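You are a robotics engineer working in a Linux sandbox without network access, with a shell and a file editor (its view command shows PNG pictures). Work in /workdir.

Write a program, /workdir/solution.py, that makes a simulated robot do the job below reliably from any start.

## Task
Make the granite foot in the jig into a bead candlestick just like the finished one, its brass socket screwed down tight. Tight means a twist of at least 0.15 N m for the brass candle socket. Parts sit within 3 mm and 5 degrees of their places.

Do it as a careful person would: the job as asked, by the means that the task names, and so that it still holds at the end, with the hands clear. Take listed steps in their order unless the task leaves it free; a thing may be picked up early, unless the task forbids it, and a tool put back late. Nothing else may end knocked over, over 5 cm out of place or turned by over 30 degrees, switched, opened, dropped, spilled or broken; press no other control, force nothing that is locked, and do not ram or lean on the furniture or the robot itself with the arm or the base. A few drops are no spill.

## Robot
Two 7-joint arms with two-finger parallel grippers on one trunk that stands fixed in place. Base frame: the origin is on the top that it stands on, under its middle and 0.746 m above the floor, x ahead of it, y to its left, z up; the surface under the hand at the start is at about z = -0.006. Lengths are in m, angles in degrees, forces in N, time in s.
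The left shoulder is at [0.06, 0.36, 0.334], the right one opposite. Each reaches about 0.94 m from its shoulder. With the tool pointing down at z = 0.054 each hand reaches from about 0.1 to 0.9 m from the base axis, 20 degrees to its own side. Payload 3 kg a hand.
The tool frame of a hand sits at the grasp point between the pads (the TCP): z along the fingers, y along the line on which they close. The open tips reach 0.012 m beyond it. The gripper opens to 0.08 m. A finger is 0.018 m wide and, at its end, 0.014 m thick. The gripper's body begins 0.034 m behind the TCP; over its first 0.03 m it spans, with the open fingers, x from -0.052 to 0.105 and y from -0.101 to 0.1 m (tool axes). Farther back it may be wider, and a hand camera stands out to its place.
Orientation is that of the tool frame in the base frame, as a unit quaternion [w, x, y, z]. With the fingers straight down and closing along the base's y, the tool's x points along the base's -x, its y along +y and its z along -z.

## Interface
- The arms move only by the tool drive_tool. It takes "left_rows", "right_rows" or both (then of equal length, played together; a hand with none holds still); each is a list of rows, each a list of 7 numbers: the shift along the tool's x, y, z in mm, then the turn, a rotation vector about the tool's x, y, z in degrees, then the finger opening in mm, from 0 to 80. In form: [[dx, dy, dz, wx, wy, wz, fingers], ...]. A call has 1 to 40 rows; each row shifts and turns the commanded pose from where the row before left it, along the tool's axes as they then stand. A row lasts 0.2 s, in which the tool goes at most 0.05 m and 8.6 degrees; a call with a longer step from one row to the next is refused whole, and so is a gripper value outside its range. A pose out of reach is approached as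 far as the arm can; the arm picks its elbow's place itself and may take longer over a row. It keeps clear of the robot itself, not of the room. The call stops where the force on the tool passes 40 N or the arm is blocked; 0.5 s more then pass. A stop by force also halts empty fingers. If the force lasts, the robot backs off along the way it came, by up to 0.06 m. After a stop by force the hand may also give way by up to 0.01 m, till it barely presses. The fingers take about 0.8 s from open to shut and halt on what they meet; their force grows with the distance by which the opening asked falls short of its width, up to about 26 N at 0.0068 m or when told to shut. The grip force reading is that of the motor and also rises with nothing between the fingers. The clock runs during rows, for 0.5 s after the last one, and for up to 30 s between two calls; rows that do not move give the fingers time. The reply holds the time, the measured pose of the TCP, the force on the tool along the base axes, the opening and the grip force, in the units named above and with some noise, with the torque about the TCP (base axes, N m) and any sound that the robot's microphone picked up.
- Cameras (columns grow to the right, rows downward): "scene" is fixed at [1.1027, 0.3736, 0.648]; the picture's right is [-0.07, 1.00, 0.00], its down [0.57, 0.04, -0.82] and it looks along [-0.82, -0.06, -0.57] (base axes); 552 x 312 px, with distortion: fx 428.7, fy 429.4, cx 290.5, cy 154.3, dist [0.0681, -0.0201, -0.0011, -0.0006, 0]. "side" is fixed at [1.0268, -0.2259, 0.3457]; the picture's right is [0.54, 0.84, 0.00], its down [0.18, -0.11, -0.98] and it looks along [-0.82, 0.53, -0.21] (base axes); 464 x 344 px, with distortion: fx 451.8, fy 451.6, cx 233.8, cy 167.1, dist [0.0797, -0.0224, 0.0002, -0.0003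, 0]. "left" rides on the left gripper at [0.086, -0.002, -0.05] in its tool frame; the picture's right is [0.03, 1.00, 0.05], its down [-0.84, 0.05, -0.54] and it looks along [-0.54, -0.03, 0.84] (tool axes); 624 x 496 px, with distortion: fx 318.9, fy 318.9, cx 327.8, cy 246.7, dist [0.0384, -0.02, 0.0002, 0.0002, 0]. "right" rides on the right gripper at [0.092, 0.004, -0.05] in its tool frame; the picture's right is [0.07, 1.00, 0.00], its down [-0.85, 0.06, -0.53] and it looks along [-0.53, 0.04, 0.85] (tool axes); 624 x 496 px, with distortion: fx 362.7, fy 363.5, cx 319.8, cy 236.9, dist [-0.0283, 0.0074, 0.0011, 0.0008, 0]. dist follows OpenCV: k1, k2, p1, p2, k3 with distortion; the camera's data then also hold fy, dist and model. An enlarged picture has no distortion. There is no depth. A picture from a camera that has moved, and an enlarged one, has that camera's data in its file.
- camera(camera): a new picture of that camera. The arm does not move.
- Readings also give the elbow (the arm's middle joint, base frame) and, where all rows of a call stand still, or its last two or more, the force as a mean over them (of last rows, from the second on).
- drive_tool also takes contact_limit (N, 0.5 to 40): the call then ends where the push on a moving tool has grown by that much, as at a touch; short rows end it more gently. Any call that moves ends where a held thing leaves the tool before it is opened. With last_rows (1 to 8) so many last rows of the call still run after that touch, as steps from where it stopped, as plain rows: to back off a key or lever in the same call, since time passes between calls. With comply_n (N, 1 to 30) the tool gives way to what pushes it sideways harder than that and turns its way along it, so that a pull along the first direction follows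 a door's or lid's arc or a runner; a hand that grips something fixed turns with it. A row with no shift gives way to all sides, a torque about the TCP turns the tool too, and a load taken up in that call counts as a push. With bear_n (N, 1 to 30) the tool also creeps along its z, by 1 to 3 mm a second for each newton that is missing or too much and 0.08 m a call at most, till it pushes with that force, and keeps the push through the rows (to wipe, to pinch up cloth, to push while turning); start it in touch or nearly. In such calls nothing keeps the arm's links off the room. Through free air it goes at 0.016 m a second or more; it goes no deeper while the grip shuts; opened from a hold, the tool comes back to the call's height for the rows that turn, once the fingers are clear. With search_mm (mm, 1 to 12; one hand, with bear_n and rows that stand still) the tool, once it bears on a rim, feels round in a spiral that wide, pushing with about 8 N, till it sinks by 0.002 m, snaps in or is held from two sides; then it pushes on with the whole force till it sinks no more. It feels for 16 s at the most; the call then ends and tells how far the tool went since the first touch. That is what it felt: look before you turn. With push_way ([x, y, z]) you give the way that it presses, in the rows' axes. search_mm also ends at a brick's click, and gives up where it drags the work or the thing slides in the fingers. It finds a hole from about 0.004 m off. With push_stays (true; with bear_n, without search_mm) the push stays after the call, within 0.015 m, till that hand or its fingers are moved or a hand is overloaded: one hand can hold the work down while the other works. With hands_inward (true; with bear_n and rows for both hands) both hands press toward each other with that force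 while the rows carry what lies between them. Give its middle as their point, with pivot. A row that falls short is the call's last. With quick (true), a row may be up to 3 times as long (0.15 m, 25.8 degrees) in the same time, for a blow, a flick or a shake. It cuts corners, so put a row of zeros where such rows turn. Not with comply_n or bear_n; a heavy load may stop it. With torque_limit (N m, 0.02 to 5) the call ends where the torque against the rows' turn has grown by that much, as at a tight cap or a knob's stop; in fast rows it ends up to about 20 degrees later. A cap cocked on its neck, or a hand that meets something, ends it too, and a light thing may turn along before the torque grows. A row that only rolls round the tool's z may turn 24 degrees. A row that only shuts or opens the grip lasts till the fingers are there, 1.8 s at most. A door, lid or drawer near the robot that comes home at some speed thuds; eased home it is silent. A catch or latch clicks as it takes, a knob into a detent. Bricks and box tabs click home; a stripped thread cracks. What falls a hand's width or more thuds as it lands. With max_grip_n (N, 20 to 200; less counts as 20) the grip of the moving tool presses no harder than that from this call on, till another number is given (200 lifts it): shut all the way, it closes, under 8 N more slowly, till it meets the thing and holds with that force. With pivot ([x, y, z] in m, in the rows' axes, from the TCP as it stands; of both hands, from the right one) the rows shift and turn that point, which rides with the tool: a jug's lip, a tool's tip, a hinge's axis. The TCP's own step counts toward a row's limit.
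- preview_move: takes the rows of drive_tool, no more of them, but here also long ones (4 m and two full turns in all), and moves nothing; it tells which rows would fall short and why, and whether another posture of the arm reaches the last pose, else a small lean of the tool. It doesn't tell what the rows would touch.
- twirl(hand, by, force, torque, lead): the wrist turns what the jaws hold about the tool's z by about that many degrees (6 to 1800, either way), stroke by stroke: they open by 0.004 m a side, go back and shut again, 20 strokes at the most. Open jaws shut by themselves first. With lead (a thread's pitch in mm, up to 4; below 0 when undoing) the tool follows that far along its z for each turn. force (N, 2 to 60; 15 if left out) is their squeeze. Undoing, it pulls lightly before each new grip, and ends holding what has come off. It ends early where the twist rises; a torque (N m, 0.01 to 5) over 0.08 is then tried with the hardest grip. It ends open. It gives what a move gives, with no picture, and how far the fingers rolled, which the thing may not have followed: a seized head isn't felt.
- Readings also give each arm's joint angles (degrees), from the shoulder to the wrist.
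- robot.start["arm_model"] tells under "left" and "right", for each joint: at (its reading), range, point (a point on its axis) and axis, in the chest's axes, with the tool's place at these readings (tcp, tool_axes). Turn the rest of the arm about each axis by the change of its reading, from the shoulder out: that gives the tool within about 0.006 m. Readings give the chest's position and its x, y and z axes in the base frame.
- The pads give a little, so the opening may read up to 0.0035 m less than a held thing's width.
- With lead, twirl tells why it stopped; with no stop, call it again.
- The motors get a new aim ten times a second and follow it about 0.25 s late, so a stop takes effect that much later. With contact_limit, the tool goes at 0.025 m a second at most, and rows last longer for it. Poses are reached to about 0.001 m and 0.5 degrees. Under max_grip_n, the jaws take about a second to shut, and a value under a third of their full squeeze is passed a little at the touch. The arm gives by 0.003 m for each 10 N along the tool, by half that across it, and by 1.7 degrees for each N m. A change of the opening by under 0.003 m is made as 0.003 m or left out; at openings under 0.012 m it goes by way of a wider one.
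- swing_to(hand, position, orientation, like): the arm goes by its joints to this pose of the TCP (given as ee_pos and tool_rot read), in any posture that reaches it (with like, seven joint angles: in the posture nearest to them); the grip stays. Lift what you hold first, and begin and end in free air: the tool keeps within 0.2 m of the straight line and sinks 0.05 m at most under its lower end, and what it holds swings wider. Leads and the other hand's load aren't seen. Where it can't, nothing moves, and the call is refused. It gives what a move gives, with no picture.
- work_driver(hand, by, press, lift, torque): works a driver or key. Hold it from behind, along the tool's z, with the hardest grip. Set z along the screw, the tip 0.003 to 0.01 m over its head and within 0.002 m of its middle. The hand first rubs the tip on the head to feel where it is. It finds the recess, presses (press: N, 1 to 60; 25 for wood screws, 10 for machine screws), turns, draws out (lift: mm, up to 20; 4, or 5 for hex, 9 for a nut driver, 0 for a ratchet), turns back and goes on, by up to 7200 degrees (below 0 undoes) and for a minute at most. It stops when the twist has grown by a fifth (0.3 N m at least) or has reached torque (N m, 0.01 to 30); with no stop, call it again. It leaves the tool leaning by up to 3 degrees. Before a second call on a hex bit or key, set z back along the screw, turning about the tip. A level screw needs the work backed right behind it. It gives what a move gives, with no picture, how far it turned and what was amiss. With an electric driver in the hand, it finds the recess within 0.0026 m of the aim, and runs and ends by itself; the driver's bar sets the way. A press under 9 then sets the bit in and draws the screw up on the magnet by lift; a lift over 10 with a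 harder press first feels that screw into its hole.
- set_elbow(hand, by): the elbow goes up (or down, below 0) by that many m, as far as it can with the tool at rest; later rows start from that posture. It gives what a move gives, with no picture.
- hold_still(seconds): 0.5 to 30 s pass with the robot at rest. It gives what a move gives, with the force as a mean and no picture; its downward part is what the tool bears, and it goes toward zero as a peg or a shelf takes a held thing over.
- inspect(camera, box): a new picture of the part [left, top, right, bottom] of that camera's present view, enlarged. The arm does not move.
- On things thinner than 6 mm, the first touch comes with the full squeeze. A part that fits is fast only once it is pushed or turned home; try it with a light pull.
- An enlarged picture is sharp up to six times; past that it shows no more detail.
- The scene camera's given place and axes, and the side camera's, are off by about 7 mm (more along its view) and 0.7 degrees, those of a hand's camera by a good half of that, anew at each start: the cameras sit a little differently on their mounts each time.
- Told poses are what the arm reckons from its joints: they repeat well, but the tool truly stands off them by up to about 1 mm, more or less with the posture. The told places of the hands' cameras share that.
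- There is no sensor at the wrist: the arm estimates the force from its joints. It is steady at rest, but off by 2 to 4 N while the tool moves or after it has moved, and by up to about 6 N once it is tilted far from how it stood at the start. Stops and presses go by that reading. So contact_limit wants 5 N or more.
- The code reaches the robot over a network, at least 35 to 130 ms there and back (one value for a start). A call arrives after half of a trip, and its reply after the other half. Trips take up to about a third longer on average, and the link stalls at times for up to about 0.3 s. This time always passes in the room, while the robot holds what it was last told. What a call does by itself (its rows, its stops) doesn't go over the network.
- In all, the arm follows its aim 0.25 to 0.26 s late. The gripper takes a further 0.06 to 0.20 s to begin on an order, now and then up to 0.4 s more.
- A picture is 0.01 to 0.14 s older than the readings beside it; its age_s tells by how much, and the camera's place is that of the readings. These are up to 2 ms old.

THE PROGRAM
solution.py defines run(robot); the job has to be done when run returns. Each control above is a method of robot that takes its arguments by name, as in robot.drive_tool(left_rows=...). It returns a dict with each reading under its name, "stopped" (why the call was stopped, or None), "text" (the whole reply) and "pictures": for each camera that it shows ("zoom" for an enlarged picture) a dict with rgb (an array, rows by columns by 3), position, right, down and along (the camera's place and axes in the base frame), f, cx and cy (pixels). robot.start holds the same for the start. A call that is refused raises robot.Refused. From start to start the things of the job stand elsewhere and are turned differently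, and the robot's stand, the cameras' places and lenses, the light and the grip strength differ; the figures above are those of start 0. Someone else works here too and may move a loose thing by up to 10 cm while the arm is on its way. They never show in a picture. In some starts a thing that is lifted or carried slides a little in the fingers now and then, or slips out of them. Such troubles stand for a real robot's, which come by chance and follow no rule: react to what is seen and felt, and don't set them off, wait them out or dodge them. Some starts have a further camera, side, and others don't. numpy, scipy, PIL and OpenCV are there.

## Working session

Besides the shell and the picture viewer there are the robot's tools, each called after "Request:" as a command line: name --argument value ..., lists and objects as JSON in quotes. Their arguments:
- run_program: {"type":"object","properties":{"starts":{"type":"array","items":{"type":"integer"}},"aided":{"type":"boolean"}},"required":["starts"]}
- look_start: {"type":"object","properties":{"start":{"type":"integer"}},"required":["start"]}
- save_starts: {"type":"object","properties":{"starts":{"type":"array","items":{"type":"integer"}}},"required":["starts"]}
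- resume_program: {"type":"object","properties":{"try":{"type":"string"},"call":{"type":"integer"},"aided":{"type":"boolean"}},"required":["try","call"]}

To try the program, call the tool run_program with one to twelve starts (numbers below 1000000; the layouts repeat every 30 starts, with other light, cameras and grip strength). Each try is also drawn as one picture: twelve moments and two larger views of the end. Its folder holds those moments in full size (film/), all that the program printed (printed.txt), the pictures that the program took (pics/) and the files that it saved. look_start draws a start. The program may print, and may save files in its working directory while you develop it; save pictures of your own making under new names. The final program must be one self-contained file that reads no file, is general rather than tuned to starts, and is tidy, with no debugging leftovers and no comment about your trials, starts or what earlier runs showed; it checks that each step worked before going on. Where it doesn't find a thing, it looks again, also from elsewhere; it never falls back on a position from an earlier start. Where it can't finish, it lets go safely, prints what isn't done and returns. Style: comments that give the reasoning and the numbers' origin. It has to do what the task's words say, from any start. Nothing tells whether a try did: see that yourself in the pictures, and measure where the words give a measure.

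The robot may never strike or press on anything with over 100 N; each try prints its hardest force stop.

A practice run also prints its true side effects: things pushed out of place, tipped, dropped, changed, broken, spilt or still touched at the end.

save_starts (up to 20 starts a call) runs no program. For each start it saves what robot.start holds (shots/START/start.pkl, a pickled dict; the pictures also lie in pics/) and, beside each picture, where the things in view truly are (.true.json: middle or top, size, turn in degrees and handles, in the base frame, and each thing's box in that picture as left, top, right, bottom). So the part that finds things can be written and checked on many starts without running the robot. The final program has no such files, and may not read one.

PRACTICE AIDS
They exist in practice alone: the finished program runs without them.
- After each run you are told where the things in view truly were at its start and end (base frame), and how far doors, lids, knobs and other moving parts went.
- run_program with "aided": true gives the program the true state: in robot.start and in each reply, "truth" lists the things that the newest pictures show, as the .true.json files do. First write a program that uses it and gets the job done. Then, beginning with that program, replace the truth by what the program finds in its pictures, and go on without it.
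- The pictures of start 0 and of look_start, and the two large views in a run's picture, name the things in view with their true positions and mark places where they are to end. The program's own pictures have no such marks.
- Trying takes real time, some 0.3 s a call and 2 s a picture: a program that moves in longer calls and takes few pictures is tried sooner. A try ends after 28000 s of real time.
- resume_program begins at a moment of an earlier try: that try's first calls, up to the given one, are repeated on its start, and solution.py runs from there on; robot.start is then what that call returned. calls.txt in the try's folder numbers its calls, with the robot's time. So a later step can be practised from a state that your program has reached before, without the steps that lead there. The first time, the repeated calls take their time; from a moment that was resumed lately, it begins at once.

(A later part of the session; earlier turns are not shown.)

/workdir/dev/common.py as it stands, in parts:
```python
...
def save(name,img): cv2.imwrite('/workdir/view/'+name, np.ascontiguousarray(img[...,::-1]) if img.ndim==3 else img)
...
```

View /tmp/end.png

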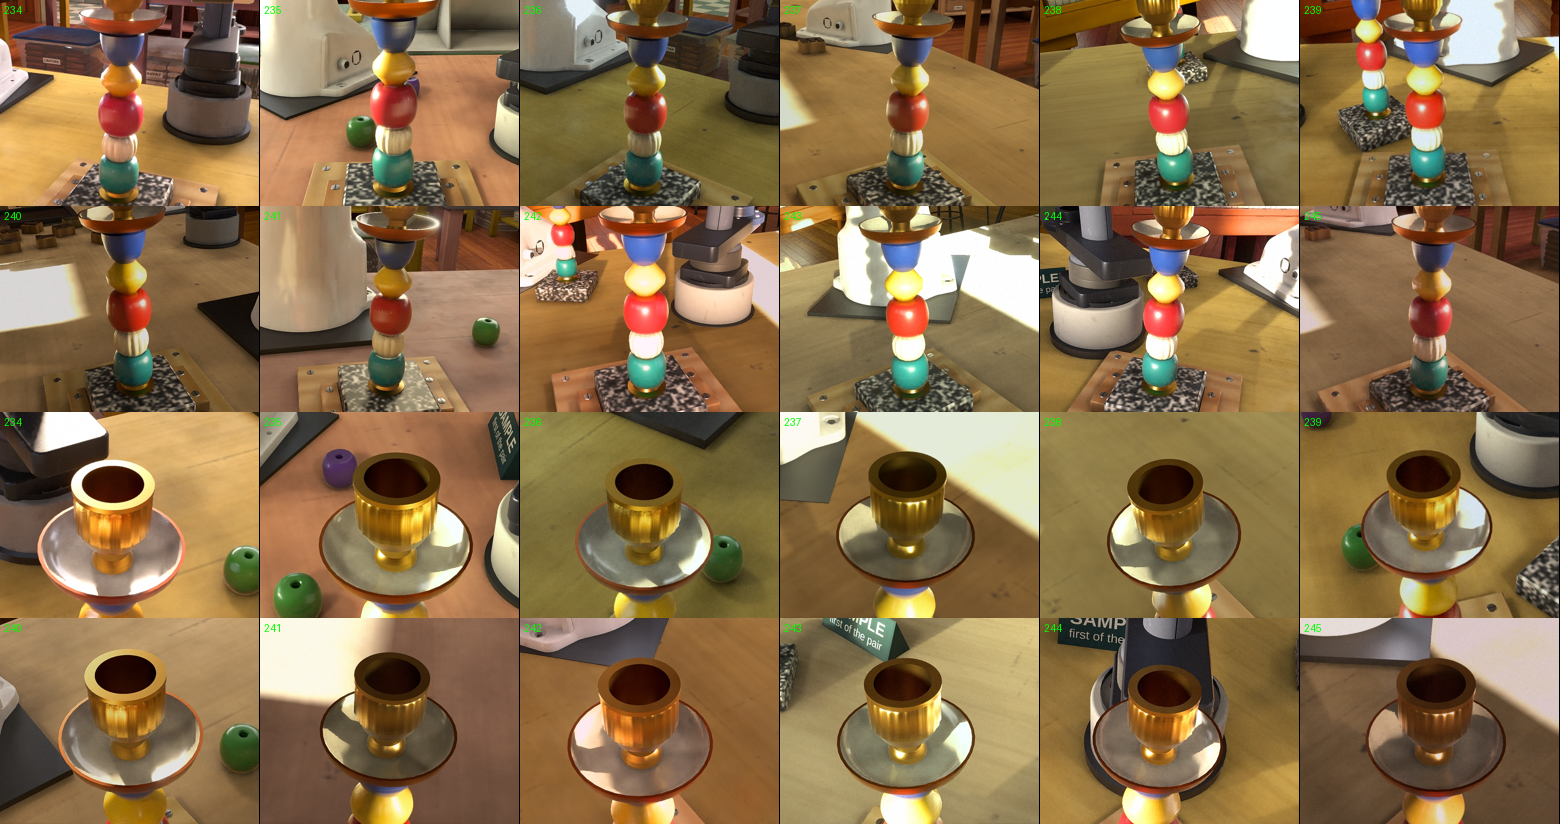

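View /tmp/a.png

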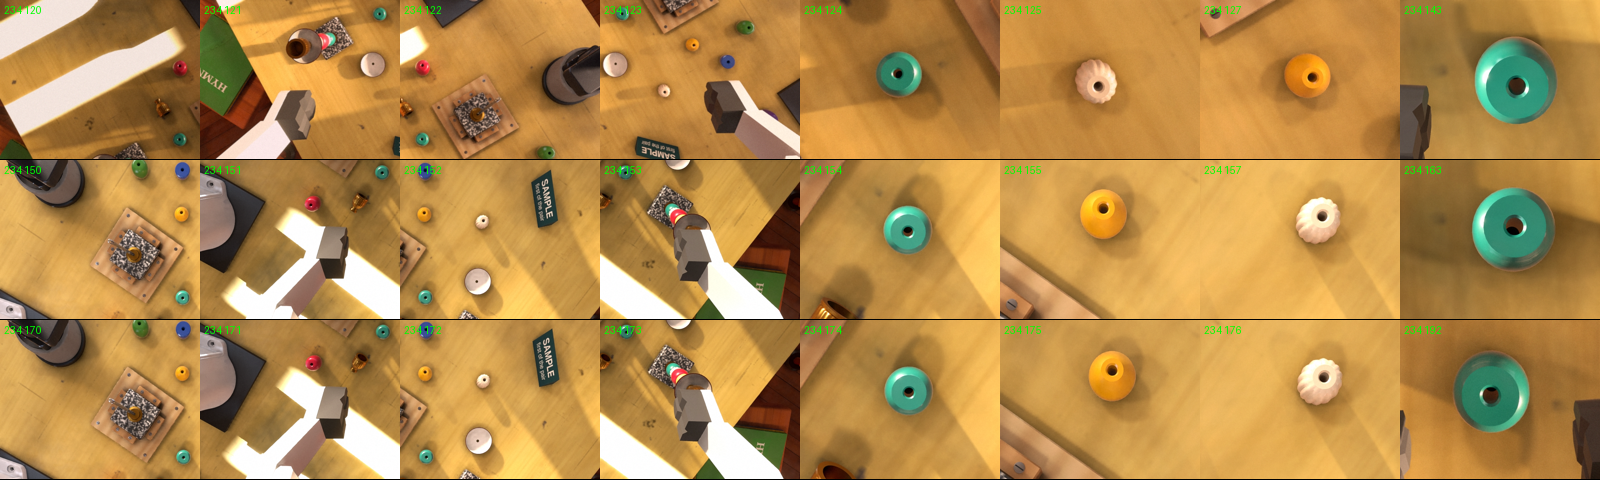

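View /tmp/b.png

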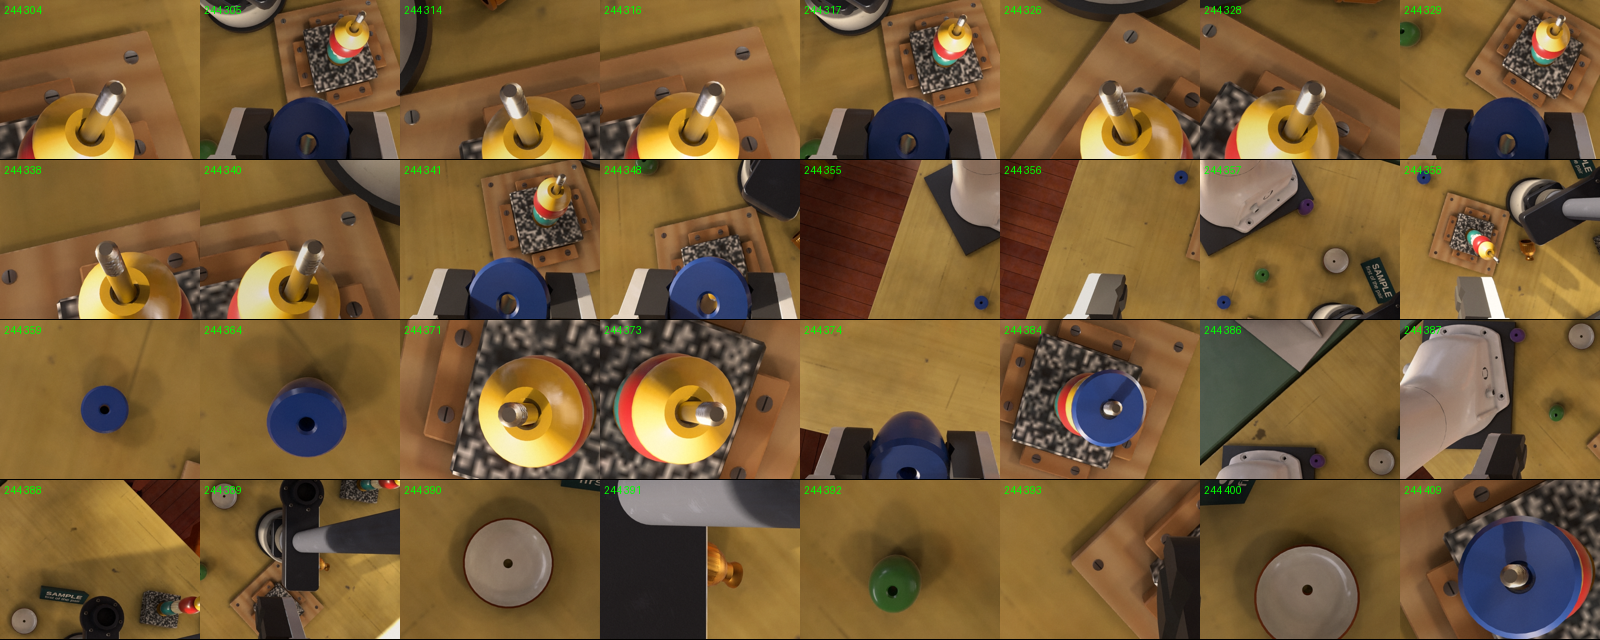

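Request:
run_program --starts '[246,247,248,249,250,251,252,253,254,255,256,257]'

```text
start 246: the program ran to its end; ended at 1255 s after 709 calls; force stops 0; side effects: none; picture: runs/071_start246/film.png
truly, at the start (base frame, m): teal clay bead middle [0.361, 0.251, 0.003], turned 38.0 degrees; cream clay bead middle [0.306, -0.253, 0.001], turned -27.0 degrees; red clay bead middle [0.339, 0.082, 0.005], turned -59.0 degrees; yellow clay bead middle [0.338, -0.093, 0.002], turned -80.0 degrees; blue clay bead middle [0.271, -0.198, 0.002], turned 89.0 degrees; enamel drip pan middle [0.094, -0.066, -0.004], turned -102.0 degrees; brass candle socket middle [0.279, 0.076, 0.005], turned -122.0 degrees; swift leaflet middle [0.562, 0.534, 0.134], turned 174.0 degrees; sample sign middle [0.526, 0.145, 0.01], turned -61.0 degrees; finished candlestick middle [0.54, -0.068, 0.085], turned -111.0 degrees; purple clay bead middle [0.262, 0.286, 0.003], turned -94.0 degrees
truly, at the end (base frame, m): teal clay bead middle [0.06, -0.001, 0.003], turned 97.0 degrees; cream clay bead middle [0.306, -0.253, 0.001], turned -27.0 degrees; red clay bead middle [0.339, 0.082, 0.005], turned -59.0 degrees; yellow clay bead middle [0.338, -0.093, 0.002], turned -80.0 degrees; blue clay bead middle [0.271, -0.198, 0.002], turned 89.0 degrees; enamel drip pan middle [0.094, -0.066, -0.004], turned -102.0 degrees; brass candle socket middle [0.487, -0.06, 0.004], turned -32.0 degrees
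The teal part slipped out of the fingers.
Setback: could not get into place to grip the teal part: no posture is clear.
Setback: could not get into place to grip the teal part: no posture is clear.
Setback: could not get into place to grip the teal part: no posture is clear.
Setback: could not get into place to grip the teal part: no posture is clear.
Setback: could not get into place to grip the teal part: no posture is clear.
Setback: could not get into place to grip the teal part: no posture is clear.
Setback: could not get into place to grip the teal part: no posture is clear.
Setback: could not get into place to grip the teal part: no posture is clear.
Setback: could not get into place to grip the teal part: no posture is clear.
Setback: could not get into place to grip the teal part: no posture is clear.
Setback: could not get into place to grip the teal part: no posture is clear.
Setback: could not get into place to grip the teal part: no posture is clear.
Setback: could not get into place to grip the teal part: no posture is clear.
Setback: could not get into place to grip the teal part: no posture is clear.
Setback: could not get into place to grip the teal part: no posture is clear.
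Setback: could not get into place to grip the teal part: no posture is clear.
Setback: could not get into place to grip the teal part: no posture is clear.
Setback: could not get into place to grip the teal part: no posture is clear.
Setback: could not get into place to grip the teal part: no posture is clear.
Setback: could not get into place to grip the teal part: no posture is clear.
Setback: could not get into place to grip the teal part: no posture is clear.
Setback: could not get into place to grip the teal part: no posture is clear.
Stopped because the teal part could not be put on. Not done: teal, cream, red, yellow, blue, pan, socket and its tightening, final check.

start 247: the program ran to its end; ended at 838 s after 428 calls; force stops 0; side effects: none; picture: runs/071_start247/film.png
truly, at the start (base frame, m): teal clay bead middle [0.293, 0.085, 0.004], turned -38.0 degrees; cream clay bead middle [0.156, 0.103, 0.001], turned -21.0 degrees; red clay bead middle [0.474, -0.134, 0.005], turned -127.0 degrees; yellow clay bead middle [0.473, 0.077, 0.002], turned -8.0 degrees; blue clay bead middle [0.409, -0.18, 0.002], turned 76.0 degrees; enamel drip pan middle [0.318, 0.204, -0.004], turned 122.0 degrees; brass candle socket middle [0.115, -0.106, 0.005], turned 21.0 degrees; finished candlestick middle [0.558, -0.048, 0.085], turned -77.0 degrees; letter o block middle [0.424, -0.603, 0.002], turned -72.0 degrees; letter d block middle [0.536, -0.643, 0.003], turned -92.0 degrees; letter y block middle [0.337, -0.6, 0.003], turned -87.0 degrees; sample sign middle [0.571, 0.211, 0.011], turned -46.0 degrees; letter s block middle [0.45, -0.689, 0.001], turned -68.0 degrees; letter h block middle [0.334, -0.691, 0.001], turned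 -88.0 degrees; letter e block middle [0.247, -0.605, 0.002], turned -68.0 degrees; letter d block middle [0.45, -0.756, 0.003], turned 121.0 degrees
truly, at the end (base frame, m): teal clay bead middle [0.283, -0.047, 0.04], turned -53.0 degrees; cream clay bead middle [0.283, -0.047, 0.063], turned -2.0 degrees; red clay bead middle [0.282, -0.047, 0.089], turned -59.0 degrees; yellow clay bead middle [0.282, -0.047, 0.115], turned -46.0 degrees; blue clay bead middle [0.282, -0.047, 0.137], turned 65.0 degrees; enamel drip pan middle [0.282, -0.047, 0.154], turned 136.0 degrees; brass candle socket middle [0.282, -0.047, 0.171], turned -122.0 degrees
Setback: the blue part is no longer where it was seen.
The candlestick is built and its socket is tight.

start 248: the program ran to its end; ended at 792 s after 389 calls; force stops 0; side effects: none; picture: runs/071_start248/film.png
truly, at the start (base frame, m): teal clay bead middle [0.116, -0.237, 0.005], turned -2.0 degrees; cream clay bead middle [0.343, -0.219, 0.002], turned 137.0 degrees; red clay bead middle [0.25, -0.207, 0.007], turned 116.0 degrees; yellow clay bead middle [0.451, -0.276, 0.003], turned 120.0 degrees; blue clay bead middle [0.322, 0.037, 0.003], turned 82.0 degrees; enamel drip pan middle [0.177, 0.195, -0.002], turned 20.0 degrees; brass candle socket middle [0.304, -0.189, 0.006], turned 67.0 degrees; letter o block middle [0.369, -0.622, 0.009], turned 45.0 degrees; finished candlestick middle [0.516, -0.041, 0.085], turned -56.0 degrees; letter y block middle [0.265, -0.64, 0.003], turned -93.0 degrees; letter s block middle [0.337, -0.713, 0.012], turned -94.0 degrees; letter e block middle [0.192, -0.595, 0.004], turned -75.0 degrees; letter d block middle [0.454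, -0.724, 0.003], turned -140.0 degrees; letter h block middle [0.262, -0.709, 0.003], turned -98.0 degrees; letter d block middle [0.343, -0.8, 0.003], turned 105.0 degrees; letter d block middle [0.143, -0.701, 0.003], turned -130.0 degrees
truly, at the end (base frame, m): teal clay bead middle [0.267, -0.084, 0.041], turned -10.0 degrees; cream clay bead middle [0.266, -0.085, 0.064], turned 151.0 degrees; red clay bead middle [0.266, -0.085, 0.089], turned -140.0 degrees; yellow clay bead middle [0.266, -0.085, 0.115], turned 35.0 degrees; blue clay bead middle [0.266, -0.085, 0.137], turned 114.0 degrees; enamel drip pan middle [0.266, -0.085, 0.154], turned 69.0 degrees; brass candle socket middle [0.266, -0.085, 0.17], turned -112.0 degrees
The candlestick is built and its socket is tight.

start 249: the program ran to its end; ended at 752 s after 390 calls; force stops 0; side effects: none; picture: runs/071_start249/film.png
truly, at the start (base frame, m): teal clay bead middle [0.318, -0.02, 0.005], turned -50.0 degrees; cream clay bead middle [0.474, -0.078, 0.003], turned 25.0 degrees; red clay bead middle [0.254, -0.182, 0.007], turned -44.0 degrees; yellow clay bead middle [0.519, -0.348, 0.004], turned -18.0 degrees; blue clay bead middle [0.454, -0.315, 0.004], turned -63.0 degrees; enamel drip pan middle [0.319, -0.237, -0.002], turned -6.0 degrees; brass candle socket middle [0.581, -0.066, 0.007], turned 169.0 degrees; sample sign middle [0.431, -0.566, 0.012], turned 121.0 degrees; finished candlestick middle [0.213, -0.418, 0.09], turned 117.0 degrees; granite foot middle [0.407, -0.179, 0.076], turned 141.0 degrees; green clay bead middle [0.52, -0.282, 0.007], turned 178.0 degrees; purple clay bead middle [0.627, -0.369, 0.005], turned -169.0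 degrees
truly, at the end (base frame, m): teal clay bead middle [0.407, -0.179, 0.039], turned -62.0 degrees; cream clay bead middle [0.407, -0.179, 0.061], turned 7.0 degrees; red clay bead middle [0.407, -0.179, 0.084], turned -52.0 degrees; yellow clay bead middle [0.406, -0.179, 0.108], turned 27.0 degrees; blue clay bead middle [0.406, -0.179, 0.129], turned -16.0 degrees; enamel drip pan middle [0.406, -0.179, 0.144], turned -5.0 degrees; brass candle socket middle [0.407, -0.179, 0.16], turned -126.0 degrees
The teal part slipped out of the fingers.
The candlestick is built and its socket is tight.

start 250: the program ran to its end; ended at 900 s after 438 calls; force stops 0; side effects: none; picture: runs/071_start250/film.png
truly, at the start (base frame, m): teal clay bead middle [0.387, -0.461, 0.011], turned -170.0 degrees; cream clay bead middle [0.542, -0.349, 0.008], turned -78.0 degrees; red clay bead middle [0.248, -0.321, 0.013], turned -157.0 degrees; yellow clay bead middle [0.209, -0.257, 0.009], turned 42.0 degrees; blue clay bead middle [0.282, -0.381, 0.009], turned -134.0 degrees; enamel drip pan middle [0.432, -0.11, 0.003], turned 21.0 degrees; brass candle socket middle [0.307, -0.174, 0.012], turned -172.0 degrees; sample sign middle [0.306, -0.55, 0.018], turned -157.0 degrees; finished candlestick middle [0.178, -0.474, 0.091], turned 160.0 degrees; green clay bead middle [0.526, -0.284, 0.013], turned 180.0 degrees; purple clay bead middle [0.621, -0.475, 0.011], turned 136.0 degrees; granite foot middle [0.359, -0.262, 0.088], turned 137.0 degrees
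truly, at the end (base frame, m): teal clay bead middle [0.359, -0.262, 0.047], turned -148.0 degrees; cream clay bead middle [0.359, -0.262, 0.071], turned -41.0 degrees; red clay bead middle [0.359, -0.262, 0.096], turned -142.0 degrees; yellow clay bead middle [0.359, -0.262, 0.122], turned 59.0 degrees; blue clay bead middle [0.359, -0.262, 0.145], turned -84.0 degrees; enamel drip pan middle [0.359, -0.262, 0.162], turned 8.0 degrees; brass candle socket middle [0.359, -0.262, 0.178], turned 138.0 degrees
The candlestick is built and its socket is tight.

start 251: the program ran to its end; ended at 849 s after 414 calls; force stops 0; side effects: none; picture: runs/071_start251/film.png
truly, at the start (base frame, m): teal clay bead middle [0.089, -0.067, 0.006], turned 65.0 degrees; cream clay bead middle [0.061, 0.064, 0.003], turned -180.0 degrees; red clay bead middle [0.04, -0.088, 0.008], turned 62.0 degrees; yellow clay bead middle [0.361, -0.195, 0.004], turned -118.0 degrees; blue clay bead middle [0.215, 0.095, 0.004], turned 171.0 degrees; enamel drip pan middle [0.251, 0.234, -0.001], turned -153.0 degrees; brass candle socket middle [0.446, 0.039, 0.007], turned -125.0 degrees; finished candlestick middle [0.543, 0.061, 0.089], turned -79.0 degrees; sample sign middle [0.395, 0.247, 0.013], turned -61.0 degrees
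truly, at the end (base frame, m): teal clay bead middle [0.224, 0.001, 0.041], turned -13.0 degrees; cream clay bead middle [0.223, 0.001, 0.064], turned -173.0 degrees; red clay bead middle [0.223, 0.002, 0.089], turned 48.0 degrees; yellow clay bead middle [0.224, 0.001, 0.114], turned 161.0 degrees; blue clay bead middle [0.224, 0.001, 0.137], turned 134.0 degrees; enamel drip pan middle [0.223, 0.001, 0.153], turned 61.0 degrees; brass candle socket middle [0.223, 0.001, 0.169], turned 150.0 degrees
Setback: the teal part is no longer where it was seen.
The candlestick is built and its socket is tight.

start 252: the program ran to its end; ended at 905 s after 447 calls; force stops 0; side effects: none; picture: runs/071_start252/film.png
truly, at the start (base frame, m): teal clay bead middle [0.341, 0.046, 0.007], turned -133.0 degrees; cream clay bead middle [0.202, 0.344, 0.004], turned 139.0 degrees; red clay bead middle [0.312, 0.238, 0.009], turned -95.0 degrees; yellow clay bead middle [0.325, 0.379, 0.005], turned 146.0 degrees; blue clay bead middle [0.252, 0.015, 0.005], turned -168.0 degrees; enamel drip pan middle [0.482, 0.29, 0.0], turned -2.0 degrees; brass candle socket middle [0.352, 0.139, 0.009], turned 47.0 degrees; finished candlestick middle [0.468, 0.04, 0.094], turned -109.0 degrees; sample sign middle [0.534, 0.234, 0.012], turned -150.0 degrees; purple clay bead middle [0.442, 0.404, 0.007], turned -100.0 degrees; green clay bead middle [0.267, 0.338, 0.009], turned -107.0 degrees
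truly, at the end (base frame, m): teal clay bead middle [0.193, 0.175, 0.043], turned -61.0 degrees; cream clay bead middle [0.193, 0.175, 0.066], turned 171.0 degrees; red clay bead middle [0.193, 0.175, 0.091], turned -165.0 degrees; yellow clay bead middle [0.193, 0.175, 0.117], turned 106.0 degrees; blue clay bead middle [0.193, 0.175, 0.139], turned -179.0 degrees; enamel drip pan middle [0.193, 0.175, 0.156], turned -141.0 degrees; brass candle socket middle [0.193, 0.175, 0.172], turned -78.0 degrees
The teal part slipped out of the fingers.
Setback: the socket part stopped 0.3 mm past the rod's tip.
The candlestick is built and its socket is tight.

start 253: the program ran to its end; ended at 840 s after 420 calls; force stops 0; side effects: none; picture: runs/071_start253/film.png
truly, at the start (base frame, m): teal clay bead middle [0.202, 0.092, 0.011], turned -74.0 degrees; cream clay bead middle [0.128, -0.123, 0.008], turned -26.0 degrees; red clay bead middle [0.392, 0.088, 0.012], turned 13.0 degrees; yellow clay bead middle [0.082, 0.068, 0.009], turned -143.0 degrees; blue clay bead middle [0.082, 0.158, 0.009], turned -18.0 degrees; enamel drip pan middle [0.188, -0.276, 0.004], turned -72.0 degrees; brass candle socket middle [0.241, -0.137, 0.012], turned -132.0 degrees; purple clay bead middle [0.374, -0.253, 0.011], turned -166.0 degrees; green clay bead middle [0.338, -0.093, 0.012], turned 178.0 degrees
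truly, at the end (base frame, m): teal clay bead middle [0.178, -0.043, 0.044], turned -82.0 degrees; cream clay bead middle [0.178, -0.043, 0.066], turned -69.0 degrees; red clay bead middle [0.178, -0.043, 0.089], turned -17.0 degrees; yellow clay bead middle [0.178, -0.043, 0.113], turned -139.0 degrees; blue clay bead middle [0.178, -0.043, 0.134], turned 8.0 degrees; enamel drip pan middle [0.178, -0.043, 0.149], turned -55.0 degrees; brass candle socket middle [0.178, -0.043, 0.165], turned -170.0 degrees
The candlestick is built and its socket is tight.

start 254: the program ran to its end; ended at 818 s after 399 calls; force stops 0; side effects: none; picture: runs/071_start254/film.png
truly, at the start (base frame, m): teal clay bead middle [0.481, -0.306, 0.005], turned -159.0 degrees; cream clay bead middle [0.238, -0.163, 0.002], turned -132.0 degrees; red clay bead middle [0.315, -0.107, 0.006], turned -154.0 degrees; yellow clay bead middle [0.239, -0.241, 0.003], turned -27.0 degrees; blue clay bead middle [0.631, -0.178, 0.003], turned 153.0 degrees; enamel drip pan middle [0.626, -0.44, -0.002], turned 97.0 degrees; brass candle socket middle [0.572, -0.345, 0.006], turned -40.0 degrees; sample sign middle [0.404, -0.558, 0.012], turned 163.0 degrees; finished candlestick middle [0.249, -0.446, 0.084], turned 145.0 degrees; green clay bead middle [0.53, -0.261, 0.006], turned 145.0 degrees; purple clay bead middle [0.668, -0.365, 0.005], turned 160.0 degrees; granite foot middle [0.399, -0.198, 0.076], turned 142.0 degrees
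truly, at the end (base frame, m): teal clay bead middle [0.399, -0.197, 0.038], turned -116.0 degrees; cream clay bead middle [0.399, -0.197, 0.061], turned -151.0 degrees; red clay bead middle [0.399, -0.198, 0.084], turned -161.0 degrees; yellow clay bead middle [0.399, -0.197, 0.108], turned -40.0 degrees; blue clay bead middle [0.399, -0.197, 0.13], turned -146.0 degrees; enamel drip pan middle [0.399, -0.197, 0.145], turned 139.0 degrees; brass candle socket middle [0.399, -0.198, 0.161], turned 102.0 degrees
The candlestick is built and its socket is tight.

start 255: the program ran to its end; ended at 828 s after 443 calls; force stops 0; side effects: none; picture: runs/071_start255/film.png
truly, at the start (base frame, m): teal clay bead middle [0.365, 0.487, 0.009], turned -119.0 degrees; cream clay bead middle [0.093, 0.505, 0.005], turned -9.0 degrees; red clay bead middle [0.354, 0.419, 0.01], turned -65.0 degrees; yellow clay bead middle [0.416, 0.383, 0.006], turned 109.0 degrees; blue clay bead middle [0.251, 0.554, 0.006], turned -8.0 degrees; enamel drip pan middle [0.275, 0.662, 0.001], turned 17.0 degrees; brass candle socket middle [0.31, 0.325, 0.01], turned 54.0 degrees; green clay bead middle [0.176, 0.617, 0.01], turned -104.0 degrees; purple clay bead middle [0.278, 0.762, 0.009], turned -92.0 degrees; letter d block middle [0.429, -0.13, 0.007], turned -73.0 degrees; letter o block middle [0.34, -0.042, 0.014], turned 75.0 degrees; letter s block middle [0.317, -0.165, 0.007], turned -92.0 degrees; granite foot middle [0.224, 0.461, 0.085], turned -91.0 degrees; letter y block middle [0.243, -0.095, 0.007], turned -91.0 degrees
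truly, at the end (base frame, m): teal clay bead middle [0.225, 0.461, 0.045], turned 122.0 degrees; cream clay bead middle [0.225, 0.461, 0.068], turned -58.0 degrees; red clay bead middle [0.225, 0.461, 0.094], turned 27.0 degrees; yellow clay bead middle [0.225, 0.461, 0.12], turned -157.0 degrees; blue clay bead middle [0.225, 0.461, 0.142], turned -75.0 degrees; enamel drip pan middle [0.225, 0.461, 0.159], turned 6.0 degrees; brass candle socket middle [0.224, 0.461, 0.176], turned -19.0 degrees
The candlestick is built and its socket is tight.

start 256: the program ran to its end; ended at 956 s after 406 calls; force stops 0; side effects: none; picture: runs/071_start256/film.png
truly, at the start (base frame, m): teal clay bead middle [0.407, 0.231, 0.01], turned -109.0 degrees; cream clay bead middle [0.282, -0.084, 0.007], turned -30.0 degrees; red clay bead middle [0.386, 0.183, 0.011], turned -34.0 degrees; yellow clay bead middle [0.19, 0.285, 0.008], turned -111.0 degrees; blue clay bead middle [0.162, 0.037, 0.008], turned -79.0 degrees; enamel drip pan middle [0.469, 0.158, 0.003], turned 97.0 degrees; brass candle socket middle [0.372, 0.308, 0.011], turned -44.0 degrees; finished candlestick middle [0.46, -0.058, 0.087], turned -106.0 degrees; sample sign middle [0.586, 0.149, 0.015], turned -171.0 degrees; purple clay bead middle [0.474, 0.278, 0.01], turned 166.0 degrees; green clay bead middle [0.277, 0.323, 0.011], turned -163.0 degrees; granite foot middle [0.23, 0.143, 0.082], turned -142.0 degrees
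truly, at the end (base frame, m): teal clay bead middle [0.231, 0.143, 0.044], turned -111.0 degrees; cream clay bead middle [0.231, 0.143, 0.066], turned -28.0 degrees; red clay bead middle [0.231, 0.143, 0.09], turned -20.0 degrees; yellow clay bead middle [0.231, 0.143, 0.114], turned -41.0 degrees; blue clay bead middle [0.231, 0.143, 0.136], turned -100.0 degrees; enamel drip pan middle [0.231, 0.143, 0.151], turned 111.0 degrees; brass candle socket middle [0.231, 0.143, 0.167], turned 124.0 degrees
Setback: the teal part is no longer where it was seen.
The candlestick is built and its socket is tight.

start 257: the program ran to its end; ended at 931 s after 633 calls; force stops 0; side effects: none; picture: runs/071_start257/film.png
truly, at the start (base frame, m): teal clay bead middle [0.211, 0.302, 0.012], turned -148.0 degrees; cream clay bead middle [0.184, 0.474, 0.008], turned 117.0 degrees; red clay bead middle [0.476, 0.668, 0.013], turned 160.0 degrees; yellow clay bead middle [0.18, 0.402, 0.009], turned 9.0 degrees; blue clay bead middle [0.197, 0.548, 0.009], turned 7.0 degrees; enamel drip pan middle [0.428, 0.414, 0.004], turned -132.0 degrees; brass candle socket middle [0.35, 0.63, 0.013], turned 109.0 degrees; letter o block middle [0.352, -0.068, 0.016], turned 89.0 degrees; green clay bead middle [0.225, 0.655, 0.013], turned -46.0 degrees; purple clay bead middle [0.284, 0.797, 0.012], turned -89.0 degrees; letter y block middle [0.278, -0.028, 0.009], turned -108.0 degrees
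truly, at the end (base frame, m): teal clay bead middle [0.312, 0.494, 0.049], turned -151.0 degrees; cream clay bead middle [0.312, 0.495, 0.074], turned -99.0 degrees; red clay bead middle [0.312, 0.494, 0.1], turned 73.0 degrees; yellow clay bead middle [0.313, 0.494, 0.127], turned 4.0 degrees; blue clay bead middle [0.313, 0.495, 0.151], turned -9.0 degrees; enamel drip pan middle [0.313, 0.495, 0.168], turned -103.0 degrees; brass candle socket middle [0.312, 0.495, 0.185], turned 153.0 degrees
Setback: could not get into place to put the cream part on the rod: the left arm would not swing there.
Setback: could not get into place to put the cream part on the rod: the left arm would not swing there.
Setback: could not get into place to put the cream part on the rod: the left arm would not swing there.
Setback: could not get into place to put the cream part on the rod: the left arm would not swing there.
Setback: could not get into place to put the cream part on the rod: the left arm would not swing there.
The candlestick is built and its socket is tight.
```

```bash
cd /workdir && python - <<'E'
from PIL import Image, ImageDraw
import glob,os
F=sorted(glob.glob('runs/071_start246/film/*.png')); Z=sorted(glob.glob('runs/071_start246/pics/*_zoom.png'))
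items=[F[0],F[-1]]+Z[-10:]
W,H,n=300,220,4
im=Image.new('RGB',(W*n,H*3))
for k,f in enumerate(items):
    p=Image.open(f).convert('RGB'); p.thumbnail((W,H)); ImageDraw.Draw(p).text((4,4),os.path.basename(f),fill=(0,255,0)); im.paste(p,((k%n)*W,(k//n)*H))
im.save('/tmp/m.png')
E
grep -n -A9 "^TRUNK_BLOCKS" src/10_arm.py | cut -c1-140; grep -n "^OWN_GAP\|^MAST" src/10_arm.py
```

```text
169:TRUNK_BLOCKS = [Block(np.zeros(3), 0.045, 0.056), Block(np.zeros(3), 0.09, 0.04),
170-                Block(np.array([-0.017, 0, 0]), 0.122, 0.028, (0.066, 0), bottom=0.075)]
171-for _shoulder in SHOULDER.values():
172-    TRUNK_BLOCKS += [Block(_shoulder - [0.04, 0, 0], 0.05, 0.075, (0.04, 0.015)),
173-                     Block(_shoulder - [0.025, 0, 0], 0.11, 0.062, (0.025, 0)), Block(_shoulder, 0.3, 0.058)]
174-# ... and the mast's pole, which leans back, with the head on top.
175-TRUNK_BALLS = np.array(ball_row((-0.003, 0, 0.12), (-0.11, 0, 0.73), 0.023, 28) + [(-0.1, 0, 0.88, 0.17)])
176-# preview_move shows how far the robot itself stays from its pedestals, except just over the table:
177-# 104 mm with the fingers and the hand's body, and 95 mm with the camera, which rides higher.
178-KEEP_OUT = [Block(shoulder, top, radius, bottom=0.03)
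181:OWN_GAP = 0.012         # swings that come nearer than about this to the robot itself may be refused
```

View /tmp/m.png

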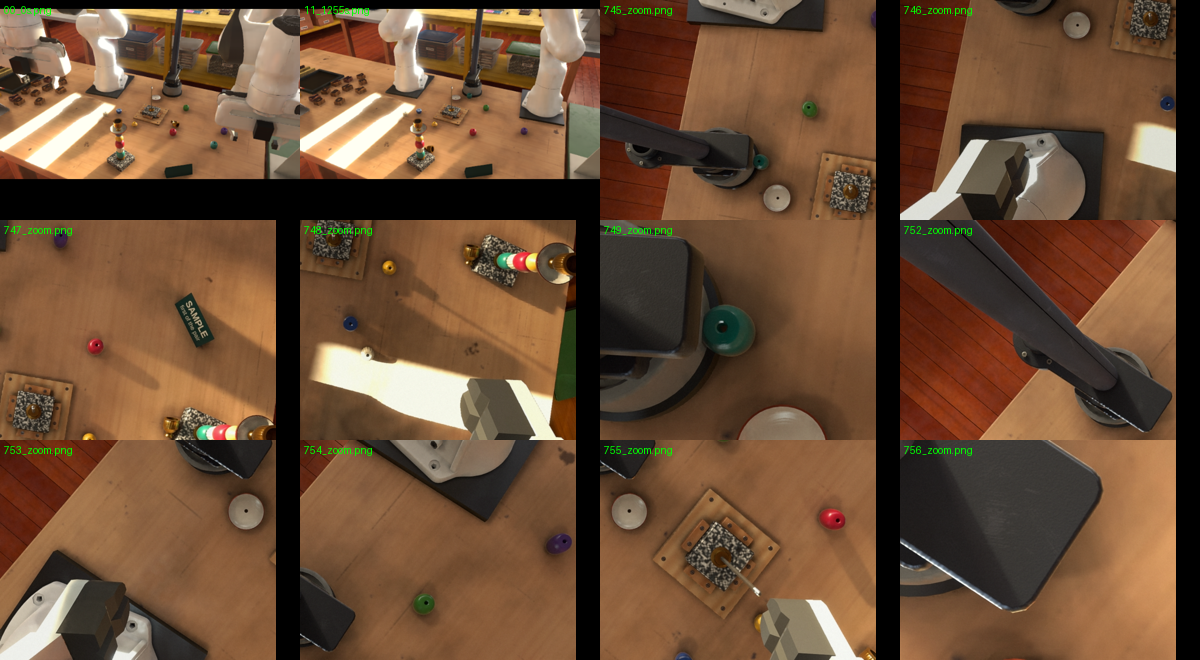

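```bash
cd /workdir && cmp solution.py runs/071_start257/solution.py && cmp solution.py runs/070_start234/solution.py && echo "identical to tested"; grep -c -i -E "truth|pickle|open\(|debug|TODO" solution.py; grep -l "is built" runs/07[01]_*/printed.txt | wc -l; for k in slipped "past the rod" "touched"; do echo "$k: $(grep -l "$k" runs/07[01]_*/printed.txt | grep -o 'start[0-9]*' | tr '\n' ' ')"; done
```

```text
identical to tested
0
23
slipped: start246 start249 start252 
past the rod: start234 start244 start252 
touched: start234 
```

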